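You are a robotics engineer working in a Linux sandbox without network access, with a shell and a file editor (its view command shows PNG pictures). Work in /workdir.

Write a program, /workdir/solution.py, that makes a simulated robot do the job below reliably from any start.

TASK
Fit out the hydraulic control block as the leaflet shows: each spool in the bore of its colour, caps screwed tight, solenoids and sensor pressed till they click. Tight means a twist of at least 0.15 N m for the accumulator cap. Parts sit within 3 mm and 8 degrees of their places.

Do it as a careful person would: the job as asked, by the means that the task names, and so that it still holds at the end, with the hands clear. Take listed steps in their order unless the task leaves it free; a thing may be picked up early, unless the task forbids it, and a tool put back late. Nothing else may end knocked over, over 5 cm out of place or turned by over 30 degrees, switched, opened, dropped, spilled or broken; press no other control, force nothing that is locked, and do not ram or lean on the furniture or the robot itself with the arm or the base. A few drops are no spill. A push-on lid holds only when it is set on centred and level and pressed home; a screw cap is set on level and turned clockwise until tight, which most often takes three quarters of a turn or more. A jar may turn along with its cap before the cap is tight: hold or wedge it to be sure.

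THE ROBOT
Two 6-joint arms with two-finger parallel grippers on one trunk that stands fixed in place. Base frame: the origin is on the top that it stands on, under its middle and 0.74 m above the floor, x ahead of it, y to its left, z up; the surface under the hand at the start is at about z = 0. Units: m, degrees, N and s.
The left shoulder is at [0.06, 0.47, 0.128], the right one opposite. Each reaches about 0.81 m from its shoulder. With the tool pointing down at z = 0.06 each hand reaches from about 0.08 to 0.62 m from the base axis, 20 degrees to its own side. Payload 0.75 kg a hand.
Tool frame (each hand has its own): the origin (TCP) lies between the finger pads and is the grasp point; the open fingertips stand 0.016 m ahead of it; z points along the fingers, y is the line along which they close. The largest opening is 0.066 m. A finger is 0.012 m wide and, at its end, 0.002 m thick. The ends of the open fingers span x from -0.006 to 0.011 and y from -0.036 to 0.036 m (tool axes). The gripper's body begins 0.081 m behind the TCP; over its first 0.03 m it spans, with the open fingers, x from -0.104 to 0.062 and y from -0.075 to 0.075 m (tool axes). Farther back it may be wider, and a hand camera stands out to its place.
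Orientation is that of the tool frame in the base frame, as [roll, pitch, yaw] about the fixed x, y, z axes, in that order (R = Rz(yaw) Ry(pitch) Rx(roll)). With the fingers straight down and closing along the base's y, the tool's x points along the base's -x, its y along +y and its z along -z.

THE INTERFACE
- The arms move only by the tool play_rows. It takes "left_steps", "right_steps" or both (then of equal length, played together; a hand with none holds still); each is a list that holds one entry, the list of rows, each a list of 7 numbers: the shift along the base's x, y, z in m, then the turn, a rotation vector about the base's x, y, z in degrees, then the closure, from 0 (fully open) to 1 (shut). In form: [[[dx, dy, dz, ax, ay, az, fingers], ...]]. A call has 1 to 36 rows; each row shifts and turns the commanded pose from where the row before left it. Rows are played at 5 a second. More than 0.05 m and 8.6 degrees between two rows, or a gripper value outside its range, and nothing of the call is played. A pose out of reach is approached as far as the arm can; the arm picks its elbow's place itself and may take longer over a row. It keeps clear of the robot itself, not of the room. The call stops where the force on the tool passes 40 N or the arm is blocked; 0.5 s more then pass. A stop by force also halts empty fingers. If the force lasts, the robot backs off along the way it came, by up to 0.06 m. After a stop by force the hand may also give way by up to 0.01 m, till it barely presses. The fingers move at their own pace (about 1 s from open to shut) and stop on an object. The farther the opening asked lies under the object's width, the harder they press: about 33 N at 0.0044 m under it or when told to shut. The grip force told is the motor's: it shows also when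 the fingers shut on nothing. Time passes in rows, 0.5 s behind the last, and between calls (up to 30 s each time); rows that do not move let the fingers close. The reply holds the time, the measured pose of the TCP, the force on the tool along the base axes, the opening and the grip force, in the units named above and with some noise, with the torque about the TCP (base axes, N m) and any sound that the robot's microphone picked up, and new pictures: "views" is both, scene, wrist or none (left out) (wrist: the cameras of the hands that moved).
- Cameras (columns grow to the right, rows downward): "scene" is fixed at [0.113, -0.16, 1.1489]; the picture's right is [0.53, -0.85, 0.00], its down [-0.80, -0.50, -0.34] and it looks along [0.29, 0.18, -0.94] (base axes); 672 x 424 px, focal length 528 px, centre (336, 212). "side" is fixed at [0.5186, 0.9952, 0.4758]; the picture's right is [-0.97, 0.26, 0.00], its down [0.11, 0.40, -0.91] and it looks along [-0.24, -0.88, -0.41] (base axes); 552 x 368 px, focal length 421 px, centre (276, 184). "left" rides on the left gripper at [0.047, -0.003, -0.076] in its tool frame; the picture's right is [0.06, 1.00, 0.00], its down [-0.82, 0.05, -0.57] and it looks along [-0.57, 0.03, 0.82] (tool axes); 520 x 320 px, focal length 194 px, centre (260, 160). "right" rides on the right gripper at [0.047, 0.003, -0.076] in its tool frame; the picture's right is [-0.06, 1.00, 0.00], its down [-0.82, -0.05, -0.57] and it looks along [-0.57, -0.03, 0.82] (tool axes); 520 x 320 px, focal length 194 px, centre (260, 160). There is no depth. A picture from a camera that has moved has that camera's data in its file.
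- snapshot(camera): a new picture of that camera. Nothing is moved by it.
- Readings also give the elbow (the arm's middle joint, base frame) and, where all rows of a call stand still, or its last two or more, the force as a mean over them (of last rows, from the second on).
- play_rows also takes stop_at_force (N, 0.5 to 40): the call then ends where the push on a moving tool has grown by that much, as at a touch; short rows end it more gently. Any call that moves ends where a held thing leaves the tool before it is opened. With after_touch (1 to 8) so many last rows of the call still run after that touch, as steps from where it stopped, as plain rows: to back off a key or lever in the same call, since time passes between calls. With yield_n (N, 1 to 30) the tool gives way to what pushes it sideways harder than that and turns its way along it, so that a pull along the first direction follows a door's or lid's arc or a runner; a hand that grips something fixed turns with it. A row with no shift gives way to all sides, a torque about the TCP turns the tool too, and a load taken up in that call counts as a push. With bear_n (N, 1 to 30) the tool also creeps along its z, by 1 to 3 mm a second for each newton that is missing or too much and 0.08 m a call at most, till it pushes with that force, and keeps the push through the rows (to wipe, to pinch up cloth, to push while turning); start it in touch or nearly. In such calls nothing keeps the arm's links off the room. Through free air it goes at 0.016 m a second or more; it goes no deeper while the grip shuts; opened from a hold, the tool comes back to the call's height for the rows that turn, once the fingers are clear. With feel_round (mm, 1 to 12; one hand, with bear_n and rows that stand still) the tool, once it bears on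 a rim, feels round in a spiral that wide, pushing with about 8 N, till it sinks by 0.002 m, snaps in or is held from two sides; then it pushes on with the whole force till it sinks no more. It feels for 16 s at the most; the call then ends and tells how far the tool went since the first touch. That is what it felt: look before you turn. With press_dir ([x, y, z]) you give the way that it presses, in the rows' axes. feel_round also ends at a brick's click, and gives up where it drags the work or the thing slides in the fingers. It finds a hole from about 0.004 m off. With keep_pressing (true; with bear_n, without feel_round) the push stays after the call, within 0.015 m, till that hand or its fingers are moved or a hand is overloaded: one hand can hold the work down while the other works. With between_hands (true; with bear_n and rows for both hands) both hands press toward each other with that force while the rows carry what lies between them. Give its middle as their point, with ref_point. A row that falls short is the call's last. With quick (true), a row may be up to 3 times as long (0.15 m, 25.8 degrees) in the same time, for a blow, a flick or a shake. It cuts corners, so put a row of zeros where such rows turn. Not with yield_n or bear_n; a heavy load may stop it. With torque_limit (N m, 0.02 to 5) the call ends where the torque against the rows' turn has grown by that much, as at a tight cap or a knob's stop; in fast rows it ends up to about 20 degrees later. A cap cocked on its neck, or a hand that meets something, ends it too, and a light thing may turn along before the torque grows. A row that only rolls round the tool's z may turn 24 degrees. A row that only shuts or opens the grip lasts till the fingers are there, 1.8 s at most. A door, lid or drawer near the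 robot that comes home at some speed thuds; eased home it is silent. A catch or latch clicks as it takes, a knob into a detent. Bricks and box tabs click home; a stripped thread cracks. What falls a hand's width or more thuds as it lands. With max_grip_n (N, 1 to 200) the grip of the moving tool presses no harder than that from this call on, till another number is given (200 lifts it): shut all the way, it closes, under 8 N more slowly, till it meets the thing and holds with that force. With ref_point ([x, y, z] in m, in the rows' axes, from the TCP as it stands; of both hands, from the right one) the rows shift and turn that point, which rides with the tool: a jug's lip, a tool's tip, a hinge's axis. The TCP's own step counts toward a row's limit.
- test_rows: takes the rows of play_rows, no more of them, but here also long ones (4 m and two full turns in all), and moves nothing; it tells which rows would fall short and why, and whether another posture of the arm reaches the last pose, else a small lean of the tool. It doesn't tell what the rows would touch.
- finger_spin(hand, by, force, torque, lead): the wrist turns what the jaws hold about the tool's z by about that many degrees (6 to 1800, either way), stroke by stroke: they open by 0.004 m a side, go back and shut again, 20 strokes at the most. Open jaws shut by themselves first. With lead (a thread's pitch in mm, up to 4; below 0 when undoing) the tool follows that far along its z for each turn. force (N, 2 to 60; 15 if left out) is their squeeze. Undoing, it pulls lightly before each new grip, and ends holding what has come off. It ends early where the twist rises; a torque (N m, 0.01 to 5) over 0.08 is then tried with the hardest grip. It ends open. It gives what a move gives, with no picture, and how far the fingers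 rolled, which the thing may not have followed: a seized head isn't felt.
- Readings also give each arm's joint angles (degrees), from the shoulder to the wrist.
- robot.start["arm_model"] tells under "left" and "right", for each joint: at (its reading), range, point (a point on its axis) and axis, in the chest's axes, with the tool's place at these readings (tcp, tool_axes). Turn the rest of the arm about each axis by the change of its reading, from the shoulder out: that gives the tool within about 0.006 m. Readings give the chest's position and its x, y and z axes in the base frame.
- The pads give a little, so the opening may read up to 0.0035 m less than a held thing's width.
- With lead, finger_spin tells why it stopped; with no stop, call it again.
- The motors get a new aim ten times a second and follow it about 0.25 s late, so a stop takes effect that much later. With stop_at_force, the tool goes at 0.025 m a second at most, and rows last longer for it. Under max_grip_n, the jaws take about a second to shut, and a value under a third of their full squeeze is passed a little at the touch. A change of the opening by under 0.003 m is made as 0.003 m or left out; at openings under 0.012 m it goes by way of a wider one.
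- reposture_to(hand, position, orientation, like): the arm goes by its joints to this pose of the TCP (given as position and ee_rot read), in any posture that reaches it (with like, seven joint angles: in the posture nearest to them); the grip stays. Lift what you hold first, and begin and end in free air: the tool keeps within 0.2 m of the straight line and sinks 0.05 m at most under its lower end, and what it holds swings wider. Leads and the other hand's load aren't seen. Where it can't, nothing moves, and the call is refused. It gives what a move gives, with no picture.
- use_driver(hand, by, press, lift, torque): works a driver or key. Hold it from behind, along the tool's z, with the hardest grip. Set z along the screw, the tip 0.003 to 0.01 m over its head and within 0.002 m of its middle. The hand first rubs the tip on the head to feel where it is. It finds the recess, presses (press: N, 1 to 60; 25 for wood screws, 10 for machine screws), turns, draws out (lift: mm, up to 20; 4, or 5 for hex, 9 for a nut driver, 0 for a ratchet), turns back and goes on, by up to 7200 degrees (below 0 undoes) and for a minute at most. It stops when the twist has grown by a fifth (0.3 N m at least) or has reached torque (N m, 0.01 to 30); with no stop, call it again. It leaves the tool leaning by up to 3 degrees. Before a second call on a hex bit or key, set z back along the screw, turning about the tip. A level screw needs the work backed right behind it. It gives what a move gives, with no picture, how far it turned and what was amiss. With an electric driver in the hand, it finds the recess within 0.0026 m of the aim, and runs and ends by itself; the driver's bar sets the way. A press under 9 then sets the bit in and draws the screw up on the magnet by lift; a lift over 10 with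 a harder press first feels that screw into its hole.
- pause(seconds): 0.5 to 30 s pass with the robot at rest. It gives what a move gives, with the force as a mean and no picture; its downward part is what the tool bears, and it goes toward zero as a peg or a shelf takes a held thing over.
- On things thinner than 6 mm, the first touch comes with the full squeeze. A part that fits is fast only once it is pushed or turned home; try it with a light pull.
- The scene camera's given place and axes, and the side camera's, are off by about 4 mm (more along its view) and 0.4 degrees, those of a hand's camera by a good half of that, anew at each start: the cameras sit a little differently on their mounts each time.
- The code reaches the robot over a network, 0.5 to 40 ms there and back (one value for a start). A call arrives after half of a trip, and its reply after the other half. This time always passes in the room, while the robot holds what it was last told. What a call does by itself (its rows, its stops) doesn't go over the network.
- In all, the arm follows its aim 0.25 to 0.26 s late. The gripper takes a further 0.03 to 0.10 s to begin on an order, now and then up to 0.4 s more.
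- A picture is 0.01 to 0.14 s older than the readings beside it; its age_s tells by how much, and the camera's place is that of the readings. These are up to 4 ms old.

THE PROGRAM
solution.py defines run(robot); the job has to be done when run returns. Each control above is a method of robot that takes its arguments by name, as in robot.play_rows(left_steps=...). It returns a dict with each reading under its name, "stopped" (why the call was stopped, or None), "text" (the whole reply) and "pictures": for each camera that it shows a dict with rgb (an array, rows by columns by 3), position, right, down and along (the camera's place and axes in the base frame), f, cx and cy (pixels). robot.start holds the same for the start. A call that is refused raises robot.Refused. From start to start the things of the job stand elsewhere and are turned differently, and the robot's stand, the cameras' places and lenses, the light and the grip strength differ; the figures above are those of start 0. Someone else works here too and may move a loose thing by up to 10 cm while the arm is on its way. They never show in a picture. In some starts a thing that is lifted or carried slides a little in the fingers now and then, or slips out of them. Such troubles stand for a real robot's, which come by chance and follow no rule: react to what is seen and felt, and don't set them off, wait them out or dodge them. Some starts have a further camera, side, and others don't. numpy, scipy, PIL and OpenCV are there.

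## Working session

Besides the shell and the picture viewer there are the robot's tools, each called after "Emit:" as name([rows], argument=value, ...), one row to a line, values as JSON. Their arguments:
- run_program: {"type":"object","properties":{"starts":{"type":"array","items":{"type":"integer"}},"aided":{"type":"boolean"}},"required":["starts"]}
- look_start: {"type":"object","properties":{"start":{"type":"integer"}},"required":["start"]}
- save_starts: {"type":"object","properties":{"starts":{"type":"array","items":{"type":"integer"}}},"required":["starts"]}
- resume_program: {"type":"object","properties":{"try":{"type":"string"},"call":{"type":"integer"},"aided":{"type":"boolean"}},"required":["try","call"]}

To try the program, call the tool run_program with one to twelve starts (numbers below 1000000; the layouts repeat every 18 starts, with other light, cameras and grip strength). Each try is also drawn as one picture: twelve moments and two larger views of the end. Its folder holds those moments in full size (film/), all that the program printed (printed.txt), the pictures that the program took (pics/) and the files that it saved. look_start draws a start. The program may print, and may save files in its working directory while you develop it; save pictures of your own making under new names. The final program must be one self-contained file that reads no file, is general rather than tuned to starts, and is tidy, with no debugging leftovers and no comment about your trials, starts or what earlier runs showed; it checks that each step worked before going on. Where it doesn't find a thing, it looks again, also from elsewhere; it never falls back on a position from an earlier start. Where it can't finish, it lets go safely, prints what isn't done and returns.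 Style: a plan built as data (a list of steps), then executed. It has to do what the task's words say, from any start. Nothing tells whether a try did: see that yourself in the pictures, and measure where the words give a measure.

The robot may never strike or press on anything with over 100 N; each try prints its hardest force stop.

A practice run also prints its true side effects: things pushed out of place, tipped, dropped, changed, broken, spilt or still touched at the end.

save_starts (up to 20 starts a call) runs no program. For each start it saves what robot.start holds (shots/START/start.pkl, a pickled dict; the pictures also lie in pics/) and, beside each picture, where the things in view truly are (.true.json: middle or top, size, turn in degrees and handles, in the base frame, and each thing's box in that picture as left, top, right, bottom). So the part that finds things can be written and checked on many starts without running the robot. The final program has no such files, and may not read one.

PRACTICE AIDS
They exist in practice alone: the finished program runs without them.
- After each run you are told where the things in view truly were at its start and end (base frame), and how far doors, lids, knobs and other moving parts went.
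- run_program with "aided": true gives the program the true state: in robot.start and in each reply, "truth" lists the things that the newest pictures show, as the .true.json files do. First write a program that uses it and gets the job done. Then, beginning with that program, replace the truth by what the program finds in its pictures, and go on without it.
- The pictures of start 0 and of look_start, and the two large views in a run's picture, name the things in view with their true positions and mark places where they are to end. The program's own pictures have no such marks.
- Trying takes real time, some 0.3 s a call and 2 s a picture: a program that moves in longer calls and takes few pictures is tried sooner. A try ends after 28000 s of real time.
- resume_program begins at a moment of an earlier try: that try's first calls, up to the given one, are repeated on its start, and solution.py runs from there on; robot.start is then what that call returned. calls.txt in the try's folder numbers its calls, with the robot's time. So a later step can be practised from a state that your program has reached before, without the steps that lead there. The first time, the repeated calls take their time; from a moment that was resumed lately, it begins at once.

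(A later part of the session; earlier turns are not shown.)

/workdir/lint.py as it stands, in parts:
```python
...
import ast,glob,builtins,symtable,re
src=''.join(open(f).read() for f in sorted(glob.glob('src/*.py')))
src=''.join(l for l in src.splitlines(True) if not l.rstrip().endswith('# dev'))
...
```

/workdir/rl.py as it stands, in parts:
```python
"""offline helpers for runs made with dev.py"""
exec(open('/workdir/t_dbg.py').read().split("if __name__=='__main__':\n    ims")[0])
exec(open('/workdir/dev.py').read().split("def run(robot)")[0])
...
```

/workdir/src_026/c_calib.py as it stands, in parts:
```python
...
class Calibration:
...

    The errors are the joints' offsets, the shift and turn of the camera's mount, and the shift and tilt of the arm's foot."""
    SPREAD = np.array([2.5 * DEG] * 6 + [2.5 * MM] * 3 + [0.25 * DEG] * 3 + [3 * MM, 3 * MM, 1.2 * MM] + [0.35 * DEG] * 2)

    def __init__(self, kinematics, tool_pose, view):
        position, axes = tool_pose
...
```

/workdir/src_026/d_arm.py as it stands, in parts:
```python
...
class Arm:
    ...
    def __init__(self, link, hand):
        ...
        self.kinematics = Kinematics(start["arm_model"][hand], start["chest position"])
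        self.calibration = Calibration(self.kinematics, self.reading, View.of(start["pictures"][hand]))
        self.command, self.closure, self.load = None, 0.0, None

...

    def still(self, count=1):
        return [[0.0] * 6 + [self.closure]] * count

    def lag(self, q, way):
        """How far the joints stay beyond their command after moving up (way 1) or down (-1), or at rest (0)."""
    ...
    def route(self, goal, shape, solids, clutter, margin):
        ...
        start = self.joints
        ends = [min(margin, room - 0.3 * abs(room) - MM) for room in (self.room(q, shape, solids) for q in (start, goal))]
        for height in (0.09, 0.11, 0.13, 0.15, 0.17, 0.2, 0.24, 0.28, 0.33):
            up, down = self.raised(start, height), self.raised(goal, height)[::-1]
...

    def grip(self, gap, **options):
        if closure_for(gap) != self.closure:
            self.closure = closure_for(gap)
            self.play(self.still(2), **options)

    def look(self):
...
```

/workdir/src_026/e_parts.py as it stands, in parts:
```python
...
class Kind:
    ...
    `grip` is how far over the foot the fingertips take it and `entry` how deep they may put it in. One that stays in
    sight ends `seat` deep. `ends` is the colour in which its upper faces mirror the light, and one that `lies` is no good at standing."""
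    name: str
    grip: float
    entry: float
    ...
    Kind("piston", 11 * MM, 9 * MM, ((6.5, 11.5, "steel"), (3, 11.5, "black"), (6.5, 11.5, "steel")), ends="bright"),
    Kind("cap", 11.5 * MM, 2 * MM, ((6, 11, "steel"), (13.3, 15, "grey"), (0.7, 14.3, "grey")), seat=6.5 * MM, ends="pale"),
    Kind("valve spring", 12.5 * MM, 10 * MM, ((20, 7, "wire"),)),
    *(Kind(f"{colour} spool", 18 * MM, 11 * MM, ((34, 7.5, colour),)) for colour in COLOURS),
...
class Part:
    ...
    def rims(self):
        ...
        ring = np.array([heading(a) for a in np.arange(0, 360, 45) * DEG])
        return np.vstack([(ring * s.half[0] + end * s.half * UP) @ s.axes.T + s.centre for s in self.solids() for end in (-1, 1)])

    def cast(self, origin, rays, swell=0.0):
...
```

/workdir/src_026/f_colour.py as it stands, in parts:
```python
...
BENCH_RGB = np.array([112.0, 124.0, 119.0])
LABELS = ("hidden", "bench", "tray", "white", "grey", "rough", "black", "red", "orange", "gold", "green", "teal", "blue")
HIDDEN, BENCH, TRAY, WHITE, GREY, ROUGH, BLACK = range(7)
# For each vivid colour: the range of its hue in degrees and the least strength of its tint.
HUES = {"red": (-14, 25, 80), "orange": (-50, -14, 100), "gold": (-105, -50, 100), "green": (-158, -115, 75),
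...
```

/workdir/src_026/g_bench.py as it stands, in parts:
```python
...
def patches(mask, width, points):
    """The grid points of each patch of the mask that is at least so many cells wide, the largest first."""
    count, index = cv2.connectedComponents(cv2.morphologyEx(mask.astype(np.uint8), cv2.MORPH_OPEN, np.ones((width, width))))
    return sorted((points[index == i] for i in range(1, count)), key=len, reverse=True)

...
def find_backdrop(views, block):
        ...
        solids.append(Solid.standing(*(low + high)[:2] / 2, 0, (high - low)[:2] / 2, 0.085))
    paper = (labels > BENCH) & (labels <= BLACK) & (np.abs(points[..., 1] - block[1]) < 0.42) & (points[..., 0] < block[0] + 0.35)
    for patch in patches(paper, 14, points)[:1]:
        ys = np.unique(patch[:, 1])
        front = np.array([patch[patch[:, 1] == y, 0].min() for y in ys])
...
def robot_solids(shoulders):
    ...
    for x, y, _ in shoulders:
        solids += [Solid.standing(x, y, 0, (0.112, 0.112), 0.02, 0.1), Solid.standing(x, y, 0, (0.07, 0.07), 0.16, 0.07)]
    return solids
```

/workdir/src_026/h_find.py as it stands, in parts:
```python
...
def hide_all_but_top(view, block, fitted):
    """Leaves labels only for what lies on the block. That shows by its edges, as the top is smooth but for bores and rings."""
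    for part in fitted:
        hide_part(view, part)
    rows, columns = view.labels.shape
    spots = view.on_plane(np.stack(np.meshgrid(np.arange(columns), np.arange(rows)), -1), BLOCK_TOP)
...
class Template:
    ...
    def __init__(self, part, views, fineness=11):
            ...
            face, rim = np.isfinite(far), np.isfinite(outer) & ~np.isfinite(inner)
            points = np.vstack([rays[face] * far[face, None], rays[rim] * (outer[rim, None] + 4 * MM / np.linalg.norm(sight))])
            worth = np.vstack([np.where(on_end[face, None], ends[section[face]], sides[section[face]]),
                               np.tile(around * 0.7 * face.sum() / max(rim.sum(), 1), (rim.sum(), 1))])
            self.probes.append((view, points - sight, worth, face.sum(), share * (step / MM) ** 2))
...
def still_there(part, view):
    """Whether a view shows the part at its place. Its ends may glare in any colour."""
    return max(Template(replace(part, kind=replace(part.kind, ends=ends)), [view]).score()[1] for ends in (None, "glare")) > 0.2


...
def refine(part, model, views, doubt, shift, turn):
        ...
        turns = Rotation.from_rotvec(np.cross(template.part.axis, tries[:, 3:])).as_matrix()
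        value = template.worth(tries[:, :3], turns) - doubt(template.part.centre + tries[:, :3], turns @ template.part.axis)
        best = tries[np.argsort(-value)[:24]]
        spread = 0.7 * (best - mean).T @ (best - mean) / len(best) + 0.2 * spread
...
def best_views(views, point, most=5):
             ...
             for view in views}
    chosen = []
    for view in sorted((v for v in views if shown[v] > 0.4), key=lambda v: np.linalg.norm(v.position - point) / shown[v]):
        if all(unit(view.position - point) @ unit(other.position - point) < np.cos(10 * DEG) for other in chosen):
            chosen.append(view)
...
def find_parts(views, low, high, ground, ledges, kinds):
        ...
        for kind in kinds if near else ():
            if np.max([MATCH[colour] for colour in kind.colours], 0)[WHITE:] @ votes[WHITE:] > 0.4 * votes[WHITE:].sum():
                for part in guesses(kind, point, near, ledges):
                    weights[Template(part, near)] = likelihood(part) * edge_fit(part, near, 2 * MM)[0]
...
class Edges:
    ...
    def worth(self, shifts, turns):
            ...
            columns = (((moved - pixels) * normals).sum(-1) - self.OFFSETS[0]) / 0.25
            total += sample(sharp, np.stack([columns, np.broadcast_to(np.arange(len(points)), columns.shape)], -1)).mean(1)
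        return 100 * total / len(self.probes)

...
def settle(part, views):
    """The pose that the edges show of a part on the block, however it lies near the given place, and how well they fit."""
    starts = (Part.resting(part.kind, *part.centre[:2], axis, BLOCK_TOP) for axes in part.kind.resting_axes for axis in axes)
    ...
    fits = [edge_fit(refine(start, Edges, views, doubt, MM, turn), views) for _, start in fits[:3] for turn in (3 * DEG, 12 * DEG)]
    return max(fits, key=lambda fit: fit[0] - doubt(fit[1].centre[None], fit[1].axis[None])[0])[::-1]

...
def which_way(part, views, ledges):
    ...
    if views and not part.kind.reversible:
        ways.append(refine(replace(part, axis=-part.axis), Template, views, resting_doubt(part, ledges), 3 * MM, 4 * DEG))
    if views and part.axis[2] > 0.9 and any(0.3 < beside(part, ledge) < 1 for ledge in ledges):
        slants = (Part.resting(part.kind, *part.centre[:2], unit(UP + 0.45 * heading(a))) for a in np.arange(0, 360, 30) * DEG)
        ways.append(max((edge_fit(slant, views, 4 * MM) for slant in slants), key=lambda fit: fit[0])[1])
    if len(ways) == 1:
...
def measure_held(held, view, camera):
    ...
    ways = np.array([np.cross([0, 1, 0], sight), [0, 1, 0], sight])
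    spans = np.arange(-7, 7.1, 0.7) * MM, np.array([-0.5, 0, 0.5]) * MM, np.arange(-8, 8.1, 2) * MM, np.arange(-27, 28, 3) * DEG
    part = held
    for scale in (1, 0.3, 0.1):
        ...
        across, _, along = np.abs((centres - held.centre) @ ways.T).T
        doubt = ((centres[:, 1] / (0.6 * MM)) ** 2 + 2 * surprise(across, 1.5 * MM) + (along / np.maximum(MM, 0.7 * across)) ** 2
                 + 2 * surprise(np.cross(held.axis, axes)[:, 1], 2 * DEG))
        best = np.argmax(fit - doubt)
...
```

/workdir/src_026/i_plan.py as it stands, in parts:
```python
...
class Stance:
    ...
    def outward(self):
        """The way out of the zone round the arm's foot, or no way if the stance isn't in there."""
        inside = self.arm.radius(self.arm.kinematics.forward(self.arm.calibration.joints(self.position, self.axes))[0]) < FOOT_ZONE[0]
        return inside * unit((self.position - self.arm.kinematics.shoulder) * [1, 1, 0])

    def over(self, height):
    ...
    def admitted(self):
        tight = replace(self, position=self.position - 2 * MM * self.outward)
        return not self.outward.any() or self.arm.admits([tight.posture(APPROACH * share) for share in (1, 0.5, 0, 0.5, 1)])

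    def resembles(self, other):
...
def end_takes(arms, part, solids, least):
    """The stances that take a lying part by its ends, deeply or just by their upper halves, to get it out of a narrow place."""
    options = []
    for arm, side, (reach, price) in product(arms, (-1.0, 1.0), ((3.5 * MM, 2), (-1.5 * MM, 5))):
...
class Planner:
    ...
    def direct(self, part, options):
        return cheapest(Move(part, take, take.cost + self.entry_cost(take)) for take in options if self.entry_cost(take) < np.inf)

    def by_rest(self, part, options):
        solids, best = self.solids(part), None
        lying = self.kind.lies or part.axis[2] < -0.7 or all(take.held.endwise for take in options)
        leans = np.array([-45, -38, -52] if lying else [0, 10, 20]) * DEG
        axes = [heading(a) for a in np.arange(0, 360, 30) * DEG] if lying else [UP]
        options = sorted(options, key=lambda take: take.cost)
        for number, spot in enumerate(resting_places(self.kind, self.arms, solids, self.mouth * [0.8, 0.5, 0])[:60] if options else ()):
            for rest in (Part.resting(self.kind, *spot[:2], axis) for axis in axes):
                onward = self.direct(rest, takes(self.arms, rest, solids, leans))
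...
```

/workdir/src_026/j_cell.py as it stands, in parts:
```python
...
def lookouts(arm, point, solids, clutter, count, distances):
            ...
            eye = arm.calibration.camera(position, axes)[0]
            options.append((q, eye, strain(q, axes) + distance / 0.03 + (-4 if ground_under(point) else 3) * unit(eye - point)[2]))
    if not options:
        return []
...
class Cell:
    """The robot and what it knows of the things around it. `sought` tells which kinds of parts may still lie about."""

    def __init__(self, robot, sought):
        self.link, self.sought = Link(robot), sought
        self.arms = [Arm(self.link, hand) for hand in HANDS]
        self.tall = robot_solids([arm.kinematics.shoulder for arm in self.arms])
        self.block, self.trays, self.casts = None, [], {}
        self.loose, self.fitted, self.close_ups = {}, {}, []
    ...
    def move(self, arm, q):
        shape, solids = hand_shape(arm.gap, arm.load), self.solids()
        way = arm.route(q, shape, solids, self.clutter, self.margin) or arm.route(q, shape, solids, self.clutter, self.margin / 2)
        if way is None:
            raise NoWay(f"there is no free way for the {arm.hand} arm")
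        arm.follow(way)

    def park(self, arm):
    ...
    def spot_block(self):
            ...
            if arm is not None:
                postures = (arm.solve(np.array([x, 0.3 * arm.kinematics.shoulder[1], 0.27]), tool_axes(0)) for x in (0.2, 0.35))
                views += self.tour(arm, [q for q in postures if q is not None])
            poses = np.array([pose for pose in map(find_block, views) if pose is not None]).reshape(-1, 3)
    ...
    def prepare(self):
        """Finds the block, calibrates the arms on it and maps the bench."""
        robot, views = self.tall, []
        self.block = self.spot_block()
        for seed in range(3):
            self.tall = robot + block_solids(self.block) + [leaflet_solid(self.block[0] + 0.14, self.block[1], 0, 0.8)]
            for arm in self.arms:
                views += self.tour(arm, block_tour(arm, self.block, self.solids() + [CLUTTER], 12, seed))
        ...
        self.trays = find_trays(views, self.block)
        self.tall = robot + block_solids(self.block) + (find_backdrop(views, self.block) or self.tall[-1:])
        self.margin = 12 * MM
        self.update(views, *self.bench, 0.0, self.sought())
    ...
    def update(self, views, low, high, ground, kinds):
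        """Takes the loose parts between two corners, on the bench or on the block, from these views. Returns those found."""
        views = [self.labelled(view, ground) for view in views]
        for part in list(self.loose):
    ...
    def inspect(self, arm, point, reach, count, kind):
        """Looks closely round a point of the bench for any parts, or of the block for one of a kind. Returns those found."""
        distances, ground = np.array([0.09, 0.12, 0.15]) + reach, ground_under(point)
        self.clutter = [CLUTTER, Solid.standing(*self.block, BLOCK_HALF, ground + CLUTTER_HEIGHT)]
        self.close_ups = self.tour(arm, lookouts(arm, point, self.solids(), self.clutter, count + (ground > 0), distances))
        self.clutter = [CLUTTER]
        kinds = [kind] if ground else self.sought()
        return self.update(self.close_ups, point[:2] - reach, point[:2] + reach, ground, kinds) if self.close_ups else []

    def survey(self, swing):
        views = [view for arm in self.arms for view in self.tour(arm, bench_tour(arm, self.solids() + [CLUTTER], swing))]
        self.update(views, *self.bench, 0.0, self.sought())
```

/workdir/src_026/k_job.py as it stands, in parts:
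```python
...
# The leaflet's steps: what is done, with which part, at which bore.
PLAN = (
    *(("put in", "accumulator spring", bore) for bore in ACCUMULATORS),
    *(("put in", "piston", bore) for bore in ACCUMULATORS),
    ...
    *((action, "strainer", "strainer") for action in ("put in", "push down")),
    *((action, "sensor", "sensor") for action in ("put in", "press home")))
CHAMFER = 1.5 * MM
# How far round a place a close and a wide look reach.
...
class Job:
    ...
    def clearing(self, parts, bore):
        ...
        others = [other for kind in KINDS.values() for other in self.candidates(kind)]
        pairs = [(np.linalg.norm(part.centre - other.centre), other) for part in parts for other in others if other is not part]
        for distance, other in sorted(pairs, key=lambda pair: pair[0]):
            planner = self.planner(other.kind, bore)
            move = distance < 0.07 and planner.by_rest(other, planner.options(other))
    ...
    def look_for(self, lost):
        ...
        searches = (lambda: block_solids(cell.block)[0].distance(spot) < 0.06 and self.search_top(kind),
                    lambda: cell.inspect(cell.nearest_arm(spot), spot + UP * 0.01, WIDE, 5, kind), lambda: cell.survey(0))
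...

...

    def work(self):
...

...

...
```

```bash
cd /workdir; cat > e_tmp.py <<'EOF'
import sys; sys.path.insert(0,'/workdir')
from ed import *
edit('src/c_calib.py',
('''    The errors are the joints' offsets, the shift and turn of the camera's mount, and the shift and tilt of the arm's foot."""
    SPREAD = np.array([2.5 * DEG] * 6 + [2.5 * MM] * 3 + [0.25 * DEG] * 3 + [3 * MM, 3 * MM, 1.2 * MM] + [0.35 * DEG] * 2)
''','''    The errors are the joints' offsets, the shift and turn of the camera's mount, and the shift and tilt of the arm's
    foot. SPREAD is how large they usually are."""
    SPREAD = np.r_[[2.5 * DEG] * 6, [2.5 * MM] * 3, [0.25 * DEG] * 3, 3 * MM, 3 * MM, 1.2 * MM, [0.35 * DEG] * 2]
'''))
edit('src/d_arm.py',
('''        ends = [min(margin, room - 0.3 * abs(room) - MM) for room in (self.room(q, shape, solids) for q in (start, goal))]
''','''        rooms = (self.room(q, shape, solids) for q in (start, goal))
        ends = [min(margin, room - 0.3 * abs(room) - MM) for room in rooms]
'''),
('''    def grip(self, gap, **options):
''','''    def grip(self, gap):
'''),
('''            self.play(self.still(2), **options)
''','''            self.play([[0.0] * 6 + [self.closure]] * 2)
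'''),
('''    def still(self, count=1):
        return [[0.0] * 6 + [self.closure]] * count

''',''))
edit('src/e_parts.py',
('''    sight ends `seat` deep. `ends` is the colour in which its upper faces mirror the light, and one that `lies` is no good at standing."""
''','''    sight ends `seat` deep. `ends` is the colour in which its upper faces mirror the light, and one that `lies` is no
    good at standing."""
'''),
('''(0.7, 14.3, "grey")), seat=6.5 * MM, ends="pale"),''','''(0.7, 14.3, "grey")),
         seat=6.5 * MM, ends="pale"),'''),
('''        return np.vstack([(ring * s.half[0] + end * s.half * UP) @ s.axes.T + s.centre for s in self.solids() for end in (-1, 1)])
''','''        return np.vstack([(ring * solid.half[0] + end * solid.half * UP) @ solid.axes.T + solid.centre
                          for solid in self.solids() for end in (-1, 1)])
'''))
edit('src/f_colour.py',
('''"rough", "black", "red", "orange", "gold", "green", "teal", "blue")
''','''"rough", "black",
          "red", "orange", "gold", "green", "teal", "blue")
'''))
edit('src/g_bench.py',
('''    count, index = cv2.connectedComponents(cv2.morphologyEx(mask.astype(np.uint8), cv2.MORPH_OPEN, np.ones((width, width))))
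''','''    wide = cv2.morphologyEx(mask.astype(np.uint8), cv2.MORPH_OPEN, np.ones((width, width)))
    count, index = cv2.connectedComponents(wide)
'''),
('''    paper = (labels > BENCH) & (labels <= BLACK) & (np.abs(points[..., 1] - block[1]) < 0.42) & (points[..., 0] < block[0] + 0.35)
    for patch in patches(paper, 14, points)[:1]:
''','''    behind_block = (np.abs(points[..., 1] - block[1]) < 0.42) & (points[..., 0] < block[0] + 0.35)
    for patch in patches((labels > BENCH) & (labels <= BLACK) & behind_block, 14, points)[:1]:
'''),
('''0.02, 0.1), Solid.standing(x, y, 0, (0.07, 0.07), 0.16, 0.07)]''','''0.02, 0.1),
                   Solid.standing(x, y, 0, (0.07, 0.07), 0.16, 0.07)]'''))
edit('src/h_find.py',
('''    """Leaves labels only for what lies on the block. That shows by its edges, as the top is smooth but for bores and rings."""
''','''    """Leaves labels only for what lies on the block.

    That shows by its edges, as the top is smooth but for its bores and rings."""
'''),
('''            points = np.vstack([rays[face] * far[face, None], rays[rim] * (outer[rim, None] + 4 * MM / np.linalg.norm(sight))])
''','''            points = np.vstack([rays[face] * far[face, None],
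                                rays[rim] * (outer[rim, None] + 4 * MM / np.linalg.norm(sight))])
'''),
('''    return max(Template(replace(part, kind=replace(part.kind, ends=ends)), [view]).score()[1] for ends in (None, "glare")) > 0.2
''','''    looks = (replace(part, kind=replace(part.kind, ends=ends)) for ends in (None, "glare"))
    return any(Template(look, [view]).score()[1] > 0.2 for look in looks)
'''),
('''        value = template.worth(tries[:, :3], turns) - doubt(template.part.centre + tries[:, :3], turns @ template.part.axis)
''','''        price = doubt(template.part.centre + tries[:, :3], turns @ template.part.axis)
        value = template.worth(tries[:, :3], turns) - price
'''),
('''    chosen = []
    for view in sorted((v for v in views if shown[v] > 0.4), key=lambda v: np.linalg.norm(v.position - point) / shown[v]):
''','''    chosen, usable = [], [view for view in views if shown[view] > 0.4]
    for view in sorted(usable, key=lambda view: np.linalg.norm(view.position - point) / shown[view]):
'''),
('''            if np.max([MATCH[colour] for colour in kind.colours], 0)[WHITE:] @ votes[WHITE:] > 0.4 * votes[WHITE:].sum():
''','''            match = np.max([MATCH[colour] for colour in kind.colours], 0)
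            if match[WHITE:] @ votes[WHITE:] > 0.4 * votes[WHITE:].sum():
'''),
('''            total += sample(sharp, np.stack([columns, np.broadcast_to(np.arange(len(points)), columns.shape)], -1)).mean(1)
''','''            rows = np.broadcast_to(np.arange(len(points)), columns.shape)
            total += sample(sharp, np.stack([columns, rows], -1)).mean(1)
'''),
(between('src/h_find.py','    """The pose that the edges show of a part on the block','    return max(fits, key=lambda fit: fit[0] - doubt'),
'''    """The pose that the edges show of a part on the block, however it lies near its place, and how well they fit."""
    starts = (Part.resting(part.kind, *part.centre[:2], axis, BLOCK_TOP)
              for axes in part.kind.resting_axes for axis in axes)
    heights, doubt = np.array([0, -3, -7]) * MM, resting_doubt(part, [])
    fits = sorted((edge_fit(start, views, 8 * MM, heights) for start in starts), key=lambda fit: -fit[0])
    fits = [edge_fit(refine(start, Edges, views, doubt, MM, turn), views)
            for _, start in fits[:3] for turn in (3 * DEG, 12 * DEG)]
'''),
('''        ways.append(refine(replace(part, axis=-part.axis), Template, views, resting_doubt(part, ledges), 3 * MM, 4 * DEG))
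''','''        turned = replace(part, axis=-part.axis)
        ways.append(refine(turned, Template, views, resting_doubt(part, ledges), 3 * MM, 4 * DEG))
'''),
('''        slants = (Part.resting(part.kind, *part.centre[:2], unit(UP + 0.45 * heading(a))) for a in np.arange(0, 360, 30) * DEG)
''','''        slants = (Part.resting(part.kind, *part.centre[:2], unit(UP + 0.45 * heading(angle)))
                  for angle in np.arange(0, 360, 30) * DEG)
'''),
('''    spans = np.arange(-7, 7.1, 0.7) * MM, np.array([-0.5, 0, 0.5]) * MM, np.arange(-8, 8.1, 2) * MM, np.arange(-27, 28, 3) * DEG
''','''    spans = (np.arange(-7, 7.1, 0.7) * MM, np.array([-0.5, 0, 0.5]) * MM, np.arange(-8, 8.1, 2) * MM,
             np.arange(-27, 28, 3) * DEG)
'''),
('''2 * surprise(across, 1.5 * MM) + (along / np.maximum(MM, 0.7 * across)) ** 2
                 + 2 * surprise(np.cross(held.axis, axes)[:, 1], 2 * DEG))''','''2 * surprise(across, 1.5 * MM)
                 + (along / np.maximum(MM, 0.7 * across)) ** 2 + 2 * surprise(np.cross(held.axis, axes)[:, 1], 2 * DEG))'''))
edit('src/i_plan.py',
('''        inside = self.arm.radius(self.arm.kinematics.forward(self.arm.calibration.joints(self.position, self.axes))[0]) < FOOT_ZONE[0]
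        return inside * unit((self.position - self.arm.kinematics.shoulder) * [1, 1, 0])
''','''        arm = self.arm
        as_read, _ = arm.kinematics.forward(arm.calibration.joints(self.position, self.axes))
        return (arm.radius(as_read) < FOOT_ZONE[0]) * unit((self.position - arm.kinematics.shoulder) * [1, 1, 0])
'''),
('''        tight = replace(self, position=self.position - 2 * MM * self.outward)
        return not self.outward.any() or self.arm.admits([tight.posture(APPROACH * share) for share in (1, 0.5, 0, 0.5, 1)])
''','''        """Whether the robot lets the hand come so near to the arm's foot."""
        if not self.outward.any():
            return True
        tight = replace(self, position=self.position - 2 * MM * self.outward)
        return self.arm.admits([tight.posture(APPROACH * share) for share in (1, 0.5, 0, 0.5, 1)])
'''),
('''    """The stances that take a lying part by its ends, deeply or just by their upper halves, to get it out of a narrow place."""
''','''    """The stances that get a lying part out of a narrow place by its ends, taken deeply or by their upper halves."""
'''),
('''        return cheapest(Move(part, take, take.cost + self.entry_cost(take)) for take in options if self.entry_cost(take) < np.inf)
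''','''        """The cheapest move that enters the part in the grip that it is taken in, or None."""
        moves = (Move(part, take, take.cost + self.entry_cost(take)) for take in options)
        return cheapest(move for move in moves if move.cost < np.inf)
'''),
('''    def by_rest(self, part, options):
        solids, best = self.solids(part), None
''','''    def by_rest(self, part, options):
        """The cheapest move that rests the part where it can be taken well for its bore, or None."""
        if not options:
            return None
        solids, best = self.solids(part), None
'''),
('''        for number, spot in enumerate(resting_places(self.kind, self.arms, solids, self.mouth * [0.8, 0.5, 0])[:60] if options else ()):
''','''        for number, spot in enumerate(resting_places(self.kind, self.arms, solids, self.mouth * [0.8, 0.5, 0])[:60]):
'''))
edit('src/j_cell.py',
('''            options.append((q, eye, strain(q, axes) + distance / 0.03 + (-4 if ground_under(point) else 3) * unit(eye - point)[2]))
''','''            steepness = (-4 if ground_under(point) else 3) * unit(eye - point)[2]
            options.append((q, eye, strain(q, axes) + distance / 0.03 + steepness))
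'''),
('''        way = arm.route(q, shape, solids, self.clutter, self.margin) or arm.route(q, shape, solids, self.clutter, self.margin / 2)
        if way is None:
            raise NoWay(f"there is no free way for the {arm.hand} arm")
        arm.follow(way)
''','''        for margin in (self.margin, self.margin / 2):
            way = arm.route(q, shape, solids, self.clutter, margin)
            if way:
                return arm.follow(way)
        raise NoWay(f"there is no free way for the {arm.hand} arm")
'''),
('''                postures = (arm.solve(np.array([x, 0.3 * arm.kinematics.shoulder[1], 0.27]), tool_axes(0)) for x in (0.2, 0.35))
''','''                spots = (np.array([x, 0.3 * arm.kinematics.shoulder[1], 0.27]) for x in (0.2, 0.35))
                postures = (arm.solve(spot, tool_axes(0)) for spot in spots)
'''),
('''        """Takes the loose parts between two corners, on the bench or on the block, from these views. Returns those found."""
''','''        """Takes the loose parts between two corners of the bench or the block from these views, and returns them."""
'''),
('''        """Looks closely round a point of the bench for any parts, or of the block for one of a kind. Returns those found."""
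''','''        """Looks closely round a point of the bench for any parts, or of the block for one of a kind. Returns them."""
'''),
('''        self.close_ups = self.tour(arm, lookouts(arm, point, self.solids(), self.clutter, count + (ground > 0), distances))
        self.clutter = [CLUTTER]
        kinds = [kind] if ground else self.sought()
        return self.update(self.close_ups, point[:2] - reach, point[:2] + reach, ground, kinds) if self.close_ups else []
''','''        try:
            postures = lookouts(arm, point, self.solids(), self.clutter, count + (ground > 0), distances)
            self.close_ups = self.tour(arm, postures)
        finally:
            self.clutter = [CLUTTER]
        if not self.close_ups:
            return []
        kinds = [kind] if ground else self.sought()
        return self.update(self.close_ups, point[:2] - reach, point[:2] + reach, ground, kinds)
'''),
('''    def survey(self, swing):
        views = [view for arm in self.arms for view in self.tour(arm, bench_tour(arm, self.solids() + [CLUTTER], swing))]
''','''    def survey(self, swing):
        """Looks over the whole bench, from places that are swung aside by this angle."""
        views = []
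        for arm in self.arms:
            views += self.tour(arm, bench_tour(arm, self.solids() + [CLUTTER], swing))
'''),
('''        robot, views = self.tall, []
        self.block = self.spot_block()
        for seed in range(3):
            self.tall = robot + block_solids(self.block) + [leaflet_solid(self.block[0] + 0.14, self.block[1], 0, 0.8)]
''','''        self.block, views = self.spot_block(), []
        for seed in range(3):
            keep_out = [leaflet_solid(self.block[0] + 0.14, self.block[1], 0, 0.8)]
            self.tall = self.robot + block_solids(self.block) + keep_out
'''),
('''        self.tall = robot + block_solids(self.block) + (find_backdrop(views, self.block) or self.tall[-1:])
''','''        self.tall = self.robot + block_solids(self.block) + (find_backdrop(views, self.block) or keep_out)
'''),
('''        self.tall = robot_solids([arm.kinematics.shoulder for arm in self.arms])
''','''        self.tall = self.robot = robot_solids([arm.kinematics.shoulder for arm in self.arms])
'''),
('''    """The robot and what it knows of the things around it. `sought` tells which kinds of parts may still lie about."""
''','''    """The robot and what it knows of the things around it.

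    `tall` are the solids that may hide a part, `loose` has each loose part with the share of it that fitted its
    pictures, and `fitted` the part that stands out of each bore. `sought` tells which kinds may still lie about."""
'''))
edit('src/k_job.py',
('''PLAN = (
''','''PLAN = [
'''),
('''for action in ("put in", "press home")))
''','''for action in ("put in", "press home"))]
'''),
('''        pairs = [(np.linalg.norm(part.centre - other.centre), other) for part in parts for other in others if other is not part]
''','''        pairs = [(np.linalg.norm(part.centre - other.centre), other)
                 for part, other in product(parts, others) if other is not part]
'''),
('''UP * 0.01, WIDE, 5, kind), lambda: cell.survey(0))''','''UP * 0.01, WIDE, 5, kind),
                    lambda: cell.survey(0))'''),
('''    def set_down(self, arm, rest=None):
''','''    def set_down(self, arm, planned=None):
'''),
('''        for rest in [rest] * (rest is not None) + [Part.resting(kind, *spot[:2], axis) for axis in axes for spot in spots]:
''','''        rests = [Part.resting(kind, *spot[:2], axis) for axis in axes for spot in spots]
        for rest in filter(None, [planned, *rests]):
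'''),
('''        """Turns a cap in long strokes of the wrist till it resists, and then tries with a new grip whether it is tight."""
''','''        """Turns a cap in long strokes of the wrist till it resists, and tries with a new grip whether it is tight."""
'''),
('''        """Presses on a part with the shut fingertips, harder and harder, till `done` says so of their height over its seat."""
''','''        """Presses ever harder on a part with the shut fingertips, till `done` says so of its height over its seat."""
'''),
(between('src/k_job.py','    def work(self):',None),
'''    def work(self):
        """Carries out the steps in their order, each until it has worked."""
        mishaps, fewest = 0, len(self.steps)
        while self.steps:
            try:
                checkpoint(self)  # dev
                (action, name, bore), self.released = self.steps[0], False
                self.actions[action](KINDS[name], bore)
                del self.steps[0]
            except Trouble as trouble:
                mishaps = self.overcome(trouble, mishaps)
            if len(self.steps) < fewest:
                mishaps, fewest, self.tried = 0, len(self.steps), []

    def overcome(self, trouble, mishaps):
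        """Recovers from a trouble, and from any that the recovery meets. Returns the count of the step's mishaps."""
        while mishaps < MOST_MISHAPS:
            P('TROUBLE', trouble)  # dev
            print(f"Trying again, because {trouble}.")
            mishaps += 1
            try:
                self.recover(trouble)
                return mishaps
            except Trouble as further:
                trouble = further
        raise trouble

    def persist(self, task):
        """Does a task, and begins it anew with free hands after a trouble."""
        for _ in range(2):
            try:
                return task()
            except Trouble as trouble:
                print(f"Trying again, because {trouble}.")
                self.free_hands()
        return task()

    def park(self):
        for arm in self.cell.arms:
            self.cell.park(arm)

    def start(self):
        self.persist(self.cell.prepare)
        self.work()

    def finish(self):
        self.persist(self.free_hands)
        self.persist(self.park)


def run(robot):
    job = Job(robot, PLAN)
    for stage in (job.start, job.finish):
        try:
            stage()
        except Exception as trouble:
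            print(f"Stopped, because {trouble}.")
    for action, name, bore in job.steps:
        print(f"Not done: {action}, {name}, {bore} bore.")
    if not job.steps:
        print("The block is fitted out.")
'''))
import glob,re
for f in sorted(glob.glob('src/*.py')):
    s=open(f).read()
    s=s.strip('\n')+'\n'
    if not f.endswith('a_geom.py'): s='\n\n'+s
    open(f,'w').write(s)
EOF
python3 e_tmp.py && python3 build.py --final && python3 lint.py; awk 'length>120' solution.py; grep -n -B3 -A2 "^# -----" solution.py | head -90; grep -n "still(" solution.py; python3 -m pyflakes solution.py 2>&1 | head -3
```

```text
unused global _
2276 lines, longest 120
14-HANDS = ("left", "right")
15-
16-
17:# ---------------------------------------------------------------- geometry
18-
19-def rot_y(angle):
--
143-    return cv2.remap(image, flat, None, how, borderMode=border).reshape(grid.shape[:-1] + image.shape[2:])
144-
145-
146:# ---------------------------------------------------------------- the block
147-
148-BLOCK_TOP = 76 * MM
--
265-    return kept[:, :3], kept[:, 3:5], kept[:, 5:7], kept[:, 7]
266-
267-
268:# ---------------------------------------------------------------- calibration
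269-
270-class Calibration:
--
391-    return block, fixes, misses
392-
393-
394:# ---------------------------------------------------------------- room and hand
395-
396-@dataclass
--
492-    return np.min([solid.distance(points) for solid in solids], 0).min(0) < 0
493-
494-
495:# ---------------------------------------------------------------- the arms
496-
497-OPENING = 66 * MM
--
759-        return point - distance * camera @ unit([0, (row - 160) / 194, 1]) - offset, axes
760-
761-
762:# ---------------------------------------------------------------- the parts
763-
764-@dataclass(frozen=True)
--
908-        return enter.min(0), section, (end > wall)[section, np.arange(len(rays))]
909-
910-
911:# ---------------------------------------------------------------- colours
912-
913-BENCH_RGB = np.array([112.0, 124.0, 119.0])
--
975-    return view
976-
977-
978:# ---------------------------------------------------------------- the furniture
979-
980-TRAY_HALF = np.array([87, 115]) * MM
--
1057-    return solids
1058-
1059-
1060:# ---------------------------------------------------------------- finding parts
1061-
1062-# How much each label speaks for a surface of a colour.
--
1413-    return part
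1414-
1415-
1416:# ---------------------------------------------------------------- ways to hold a part
1417-
1418-LEANS = np.r_[0, np.outer([10, 20, 30, 38, 45, 52, 60, 75, 90, 110, 130, 145], [1, -1]).ravel()] * DEG
--
1622-        return best
1623-
1624-
1625:# ---------------------------------------------------------------- the work cell
1626-
1627-BELIEVED = 0.38
--
1854-        self.update(views, *self.bench, 0.0, self.sought())
1855-
1856-
1857:# ---------------------------------------------------------------- the job
1858-
1859-ACCUMULATORS = ("left accumulator", "right accumulator")
python3.13: No module named pyflakes
```

```bash
cd /workdir; cat > e_tmp.py <<'EOF'
import sys; sys.path.insert(0,'/workdir')
from ed import *
edit('src/k_job.py',
('''        self.persist(self.free_hands)
''','''        """Lays down whatever an unfinished step has left in a hand, and takes the hands clear."""
        if self.steps:
            self.persist(self.free_hands)
'''))
edit('src/d_arm.py',
('''        self.calibration = Calibration(self.kinematics, self.reading, View.of(start["pictures"][hand]))
''','''        self.first_view = View.of(start["pictures"][hand])
        self.calibration = Calibration(self.kinematics, self.reading, self.first_view)
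'''),
('''        return point - distance * camera @ unit([0, (row - 160) / 194, 1]) - offset, axes
''','''        down = (row - self.first_view.centre[1]) / self.first_view.f
        return point - distance * camera @ unit([0, down, 1]) - offset, axes
'''))
EOF
python3 e_tmp.py && python3 build.py --final && python3 lint.py; cat > t_smoke.py <<'EOF'
import pickle,importlib.util,numpy as np
sp=importlib.util.spec_from_file_location('sol','solution.py');m=importlib.util.module_from_spec(sp);import sys;sys.modules['sol']=m;sp.loader.exec_module(m)
class R:
    class Refused(Exception): pass
    start=pickle.load(open('shots/3/start.pkl','rb'))
    def __getattr__(s,n):
        def f(**k): raise R.Refused('no')
        return f
m.run(R())
for s in range(18):
    st=pickle.load(open(f'shots/{s}/start.pkl','rb'));print(s,[(round(st['pictures'][h]['f'],1),st['pictures'][h]['cy']) for h in('left','right')],end='; ')
EOF
python3 t_smoke.py | cut -c1-900 | (head -12; tail -2); cat t_a.py | head -30; cat par.sh
```

```text
unused global _
2280 lines, longest 120
Trying again, because reposture_to was refused: no.
Stopped, because play_rows was refused: no.
Trying again, because play_rows was refused: no.
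Stopped, because play_rows was refused: no.
Not done: put in, accumulator spring, left accumulator bore.
Not done: put in, accumulator spring, right accumulator bore.
Not done: put in, piston, left accumulator bore.
Not done: put in, piston, right accumulator bore.
Not done: put in, cap, left accumulator bore.
Not done: screw tight, cap, left accumulator bore.
Not done: put in, cap, right accumulator bore.
Not done: screw tight, cap, right accumulator bore.
exec(open('rl.py').read())
r=Run(sys.argv[1]);c=np.array(eval(sys.argv[2]))*MM;name=sys.argv[3];ims=[]
for a,b in eval(sys.argv[4]):
  for k in r.snaps(a,b):
    v=r.view(k);print(k,[(t['name'],t.get('centre'),t.get('tilt')) for t in v.truth or [] if name in t['name']]);ims+=pairs([v],[],c,size=180,r=float(sys.argv[5]) if len(sys.argv)>5 else 0.04)
mont(ims,7)
#!/bin/bash
# par.sh script "args1" "args2"
export OMP_NUM_THREADS=1 OPENBLAS_NUM_THREADS=1
python3 $1 $2 > o1.txt 2>&1 & python3 $1 $3 > o2.txt 2>&1; wait; cat o1.txt o2.txt
```

```bash
cd /workdir; cat rl.py | head -60; echo ----; cat t_plan2.py; echo ----; cat t_close.py | head -40; echo ---; cat t_find2.py | head -30
```

```text
"""offline helpers for runs made with dev.py"""
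exec(open('/workdir/t_dbg.py').read().split("if __name__=='__main__':\n    ims")[0])
exec(open('/workdir/dev.py').read().split("def run(robot)")[0])
from PIL import Image
def P(*a): print(*a)
class Run:
    def __init__(s,name):
        s.dir=glob.glob(f'/workdir/runs/{name}*')[0];s.start,s.log=pickle.load(open(s.dir+'/log.pkl','rb'));s.states=pickle.load(open(s.dir+'/states.pkl','rb'))
        s.files=sorted(glob.glob(s.dir+'/pics/*.png'))
    def job(s,call):
        class R: start=s.start;Refused=KeyError
        j=Job(R,PLAN);k=max([k for k in s.states if k<=call] or [min(s.states)]);restore(j,s.states[k]);j.cell.link.reply=s.reply(call);return j
    def reply(s,call): return next((r for n,_,_,r in s.log[:call][::-1] if 'left_position' in r),s.start)
    def snaps(s,a=0,b=9999): return [i+1 for i,(n,_,k,r) in enumerate(s.log) if n=='snapshot' and k['camera'] in HANDS and a<=i+1<=b]
    def pic(s,call):
        h=s.log[call-1][2]['camera'];o=[i for i in s.snaps() if s.log[i-1][2]['camera']==h];F=[f for f in s.files if f.endswith(f'_{h}.png')]
        F.sort(key=lambda f:int(f.split('/')[-1].split('_')[0]));return np.array(Image.open(F[len(F)-len(o)+o.index(call)]).convert('RGB'))
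    def view(s,call,job=None):
        j=job or s.job(call);n,_,k,r=s.log[call-1];h=k['camera'];a=j.cell.arms[HANDS.index(h)];j.cell.link.reply=s.reply(call)
        j.cell.link.call=lambda *x,**y:{'pictures':{h:{**r['pictures'][h],'rgb':s.pic(call)}}}
        v=j.cell.labelled(a.look(),0);v.arm=a;v.job=j;v.truth=r.get('truth');return v

def zoom(v,parts,c=None,size=240,r=0.028):
    c=parts[0].centre if c is None else c;u=v.project(c);k=size/2/(v.f*r/((c-v.position)@v.axes[:,2]))
    g=(np.stack(np.meshgrid(np.arange(size),np.arange(size)),-1)-size/2)/k+u
    im=(255*(sample(np.ascontiguousarray(v.rgb),g,cv2.INTER_CUBIC)/255)**0.7).astype('u1')
    for p,col in zip(parts,[(255,0,255),(0,255,255),(255,255,0)]*9):
        for x in (v.project(edge_points(p,v.position)[0])-u)*k+size/2: cv2.circle(im,tuple((x*8).astype(int).tolist()),5,col,-1,cv2.LINE_AA,3)
    return im
def lab(v): return replace(v,rgb=PAL[v.labels].astype('u1'))
def pairs(V,parts,c=None,size=130,r=0.035): return [np.vstack([zoom(v,[],parts[0].centre if c is None else c,size,r),zoom(lab(v),parts,c,size,r)]) for v in V]
def show(name,a,b):
    r=Run(name);j=r.job(a)
    for c in range(a,b+1):
        n,_,k,rep=r.log[c-1]
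        if 'left_position' not in rep: print(c,n,k.get('camera',''));continue
        j.cell.link.reply=rep;hand='left' if 'left_steps' in k or k.get('hand')=='left' else 'right';arm=j.cell.arms[HANDS.index(hand)]
        rows=k.get(hand+'_steps',[[]])[0]
        print(c,n[:4],hand[0],len(rows),'pos',(arm.pose[0]*1e3).round(1),'q',(arm.joints/DEG).round(1),'F',arm.read('ft_force'),'gap',arm.gap, 'sum',(np.sum(rows,0)[:3]*1e3).round(1) if len(rows) else '',rep.get('heard',''))
----
exec(open('rl.py').read())
exec(open('t_find2.py').read().split("if __name__")[0].split('\n',1)[1])
def simulate(j):
    c=j.cell;o=[];n=[0]
    def adm(self,path): n[0]+=1;return min(self.radius(self.kinematics.forward(q)[0])-0.03*abs(self.kinematics.forward(q)[1][:,1]@unit((self.kinematics.forward(q)[0]-self.kinematics.shoulder)*[1,1,0])) for q in path)>0.125
    Arm.admits=adm
    while j.steps:
        act,kn,bore=j.steps[0];k=KINDS[kn];txt=kn[:3]+':'
        if act=='put in':
          for _ in range(3):
            t=time.time();pl=j.planner(k,bore);parts=j.candidates(k);m=pl.plan(parts) or j.clearing(parts,bore);t=time.time()-t
            if m is None: txt+='NONE%s'%[p.centre[:2] for p in parts];break
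            txt+='%s%s%d/%.0f'%('' if m.part.kind==k else '['+m.part.kind.name+']',m.take.arm.hand[0],lean_of(m.take.held),m.cost)+('(%.0fs)'%t if t>5 else '');del c.loose[m.part]
            if m.rest is None: txt+='d%.0f'%(entry_depth(m.take.held)*1e3);break
            c.loose[m.rest]=1;txt+='>'
          if k.seat: c.fitted[bore]=Part.entered(k,c.mouth(bore),k.seat)
          o.append(txt)
        del j.steps[0]
    print('  ',' '.join(o),'asks',n[0])
for s in sys.argv[2:]:
    r,j,V=survey(f'{sys.argv[1]}_start{s}');j.steps=list(PLAN);j.cell.loose=dict(find_parts(V,*j.cell.bench,0,j.cell.ledges,KINDS.values()));t=time.time();print(s);simulate(j);print('   %.0fs'%(time.time()-t))
----
"""re-run the close looks of a run; print those that differ"""
exec(open('rl.py').read())
import re
for s in sys.argv[2:]:
    r=Run(f'{sys.argv[1]}_start{s}');L=open(r.dir+'/out.txt').read().splitlines();n=0;low=[]
    for l0,l1 in zip(L,L[1:]):
        m=re.match(r"\s*(\d+)   plan \('(\w+)', '([\w ]+)', array\((\[.*?\])\)",l0);f=re.match(r"\s*(\d+)    found (.*)",l1)
        if not(m and f): continue
        a,b=int(m[1]),int(f[1]);c=np.array(eval(m[4]))*MM;S=r.snaps(a+1,b)
        if len(S)!=2 or c[2]>0.05: continue
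        j=r.job(a);V=[r.view(k,j) for k in S]
        for p in j.cell.loose:
            if np.abs(p.centre-c)[:2].max()>0.035 and any(p.kind.name+' ' in x for x in [p.kind.name+' ']):
                for v in V: hide_part(v,p)
        F=find_parts(V,c[:2]-.045,c[:2]+.045,0,j.cell.ledges,KINDS.values());n+=1
        old=[(x[1],np.array([float(t) for t in x[2].split()]),float(x[3]),float(x[4])) for x in re.finditer(r"([a-z][a-z ]+) \[([-\d. ]+)\] z([-\d.]+) s([\d.]+)",f[2])]
        o=min(old,key=lambda o:np.linalg.norm(o[1]-c*1e3),default=None);p=min(F,key=lambda f:np.linalg.norm(f[0].centre-c),default=None)
        if o and p and p[0].kind.name==o[0] and abs(np.arcsin(p[0].axis[2].clip(-1,1))-np.arcsin(o[2]))<0.16 and np.isfinite(p[1]) and np.linalg.norm(p[0].centre*1e3-o[1])<3:
            if p[1]<0.5: low.append('%s %.2f>%.2f'%(o[0][:4],o[3],p[1]))
            continue
        print(s,a,'old',o,'new',p and (p[0].kind.name,(p[0].centre*1e3).round(),p[0].axis[2].round(2),round(p[1],2)))
    print(s,n,'looks',low,flush=True)
---
exec(open('rl.py').read())
from collections import Counter
WANT=Counter(s[1] for s in PLAN if s[0]=='put in')
def survey(name):
    r=Run(name);k=min(r.states);j=r.job(k);V=[r.view(c,j) for c in r.snaps(0,k)];return r,j,V
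if __name__=='__main__':
  for s in sys.argv[2:]:
    r,j,V=survey(f'{sys.argv[1]}_start{s}');t=time.time();F=find_parts(V,*j.cell.bench,0,j.cell.ledges,KINDS.values());c=Counter(p.kind.name for p,_ in F)
    print(s,'%.0fs'%(time.time()-t),'missing',dict(WANT-c),'extra',dict(c-WANT))
    print('    ','; '.join('%s %s z%.1f s%.2f'%(p.kind.name[:7],(p.centre[:2]*1e3).round(),p.axis[2],sh) for p,sh in F if sh<0.5 or p.kind.name in('cap','piston','strainer') or c[p.kind.name]>WANT[p.kind.name]))
```

```bash
cd /workdir; cat > t_prep.py <<'EOF'
"""replay the recorded replies through Cell.prepare"""
exec(open('rl.py').read())
r=Run('026_start'+sys.argv[1]);k0=min(r.states)
class Rob:
    class Refused(Exception): pass
    start=r.start;i=0
    def __getattr__(s,n):
        def f(**k):
            Rob.i+=1;name,_,kw,rep=r.log[Rob.i-1];assert name==n,(Rob.i,name,n)
            if n=='snapshot':
                c=k['camera'];rgb=r.pic(Rob.i) if c in HANDS else r.start['pictures'][c]['rgb']
                return {**rep,'pictures':{c:{**rep['pictures'][c],'rgb':rgb}}}
            return rep
        return f
j=Job(Rob(),PLAN);j.persist(j.cell.prepare);print(Rob.i,k0,j.cell.block,r.states[k0]['block'],len(j.cell.loose),len(r.states[k0]['loose']),len(j.cell.tall),len(r.states[k0]['tall']))
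EOF
(./par.sh t_prep.py 36 41; ./par.sh t_plan2.py "026 43" "026 52"; ./par.sh t_close.py "026 45" "026 50") 2>&1 | cut -c1-420 | tail -30
```

```text
cal [0.38 0.05 0.  ] 24 [1.02 2.76 2.16 1.2  1.1  2.29 1.95 2.51 2.3  2.91 1.17 1.49 2.   1.97 2.64 3.39 6.21 1.93 1.44 2.13 1.77 1.9  2.46 2.54]
   found solenoid [ 480. -140.   14.] z0.01 s0.63; gold spool [250.  24.  17.] z1.00 s0.84; blue spool [353. 540.  17.] z1.00 s0.88; piston [251. 511.   8.] z1.00 s0.81; red spool [505. 417.  17.] z1.00 s0.88; accumulator spring [301. 183.  11.] z1.00 s0.84; solenoid [ 501. -331.   14.] z-0.02 s0.57; solenoid [148. -65.  14.] z0.02 s0.60; piston [138. 285.   9.] z1.00 s0.79; solenoid [184.  67.  13.] z0.01 s0.55; gre
124 124 [0.38 0.05 0.  ] [0.38 0.05 0.  ] 21 21 12 12
Traceback (most recent call last):
  File "/workdir/t_prep.py", line 15, in <module>
    j=Job(Rob(),PLAN);j.persist(j.cell.prepare);print(Rob.i,k0,j.cell.block,r.states[k0]['block'],len(j.cell.loose),len(r.states[k0]['loose']),len(j.cell.tall),len(r.states[k0]['tall']))
                      ~~~~~~~~~^^^^^^^^^^^^^^^^
  File "<string>", line 2272, in persist
  File "<string>", line 1796, in prepare
  File "<string>", line 1756, in tour
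  File "<string>", line 1748, in travel
  File "<string>", line 1735, in move
  File "<string>", line 651, in follow
  File "<string>", line 620, in play
  File "<string>", line 533, in call
  File "/workdir/t_prep.py", line 9, in f
    Rob.i+=1;name,_,kw,rep=r.log[Rob.i-1];assert name==n,(Rob.i,name,n)
                                                 ^^^^^^^
AssertionError: (41, 'snapshot', 'play_rows')
43
   acc:l-10/0d10 acc:l38/4d8 pis:l-10/1d8 pis:l-30/3d7 cap:l-20/0d2 cap:l-20/0d2 val:l-20/0d9 val:l-20/0d9 val:l-20/0d9 val:l-20/2d9 red:l-20/0d11 gre:l-20/0d11 blu:l-20/0d11 gol:l-20/0d11 sol:l-52/2d7 sol:r90/6(7s)>l-45/2d7 sol:r-38/5d7 sol:r-60/4d7 str:r45/7>l-10/0d11 sen:r90/10(16s)>l-38/5d13 asks 45
   60s
52
   acc:r-10/1d10 acc:l10/5>r-20/0d10 pis:r-10/1d8 pis:l20/5>r-10/0d8 cap:r-20/1d2 cap:r-20/0d2 val:r-20/2d9 val:r-20/1d9 val:r-30/1d8 val:l10/5>r-20/0d9 red:r-30/2d11 gre:r-10/1d11 blu:r-10/0d11 gol:r-20/1d11 sol:r-38/3d7 sol:r-38/3d7 sol:r-60/3d7 sol:r110/6>r-45/2d7 str:r-10/0d11 sen:r-52/4d13 asks 28
   40s
45 25 looks []
50 27 looks ['pist 0.48>0.48', 'sole 0.44>0.45']
```

```bash
cd /workdir; python3 build.py --final; cp solution.py final_r5.py; grep -c "# dev" solution.py
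```

```text
0
```

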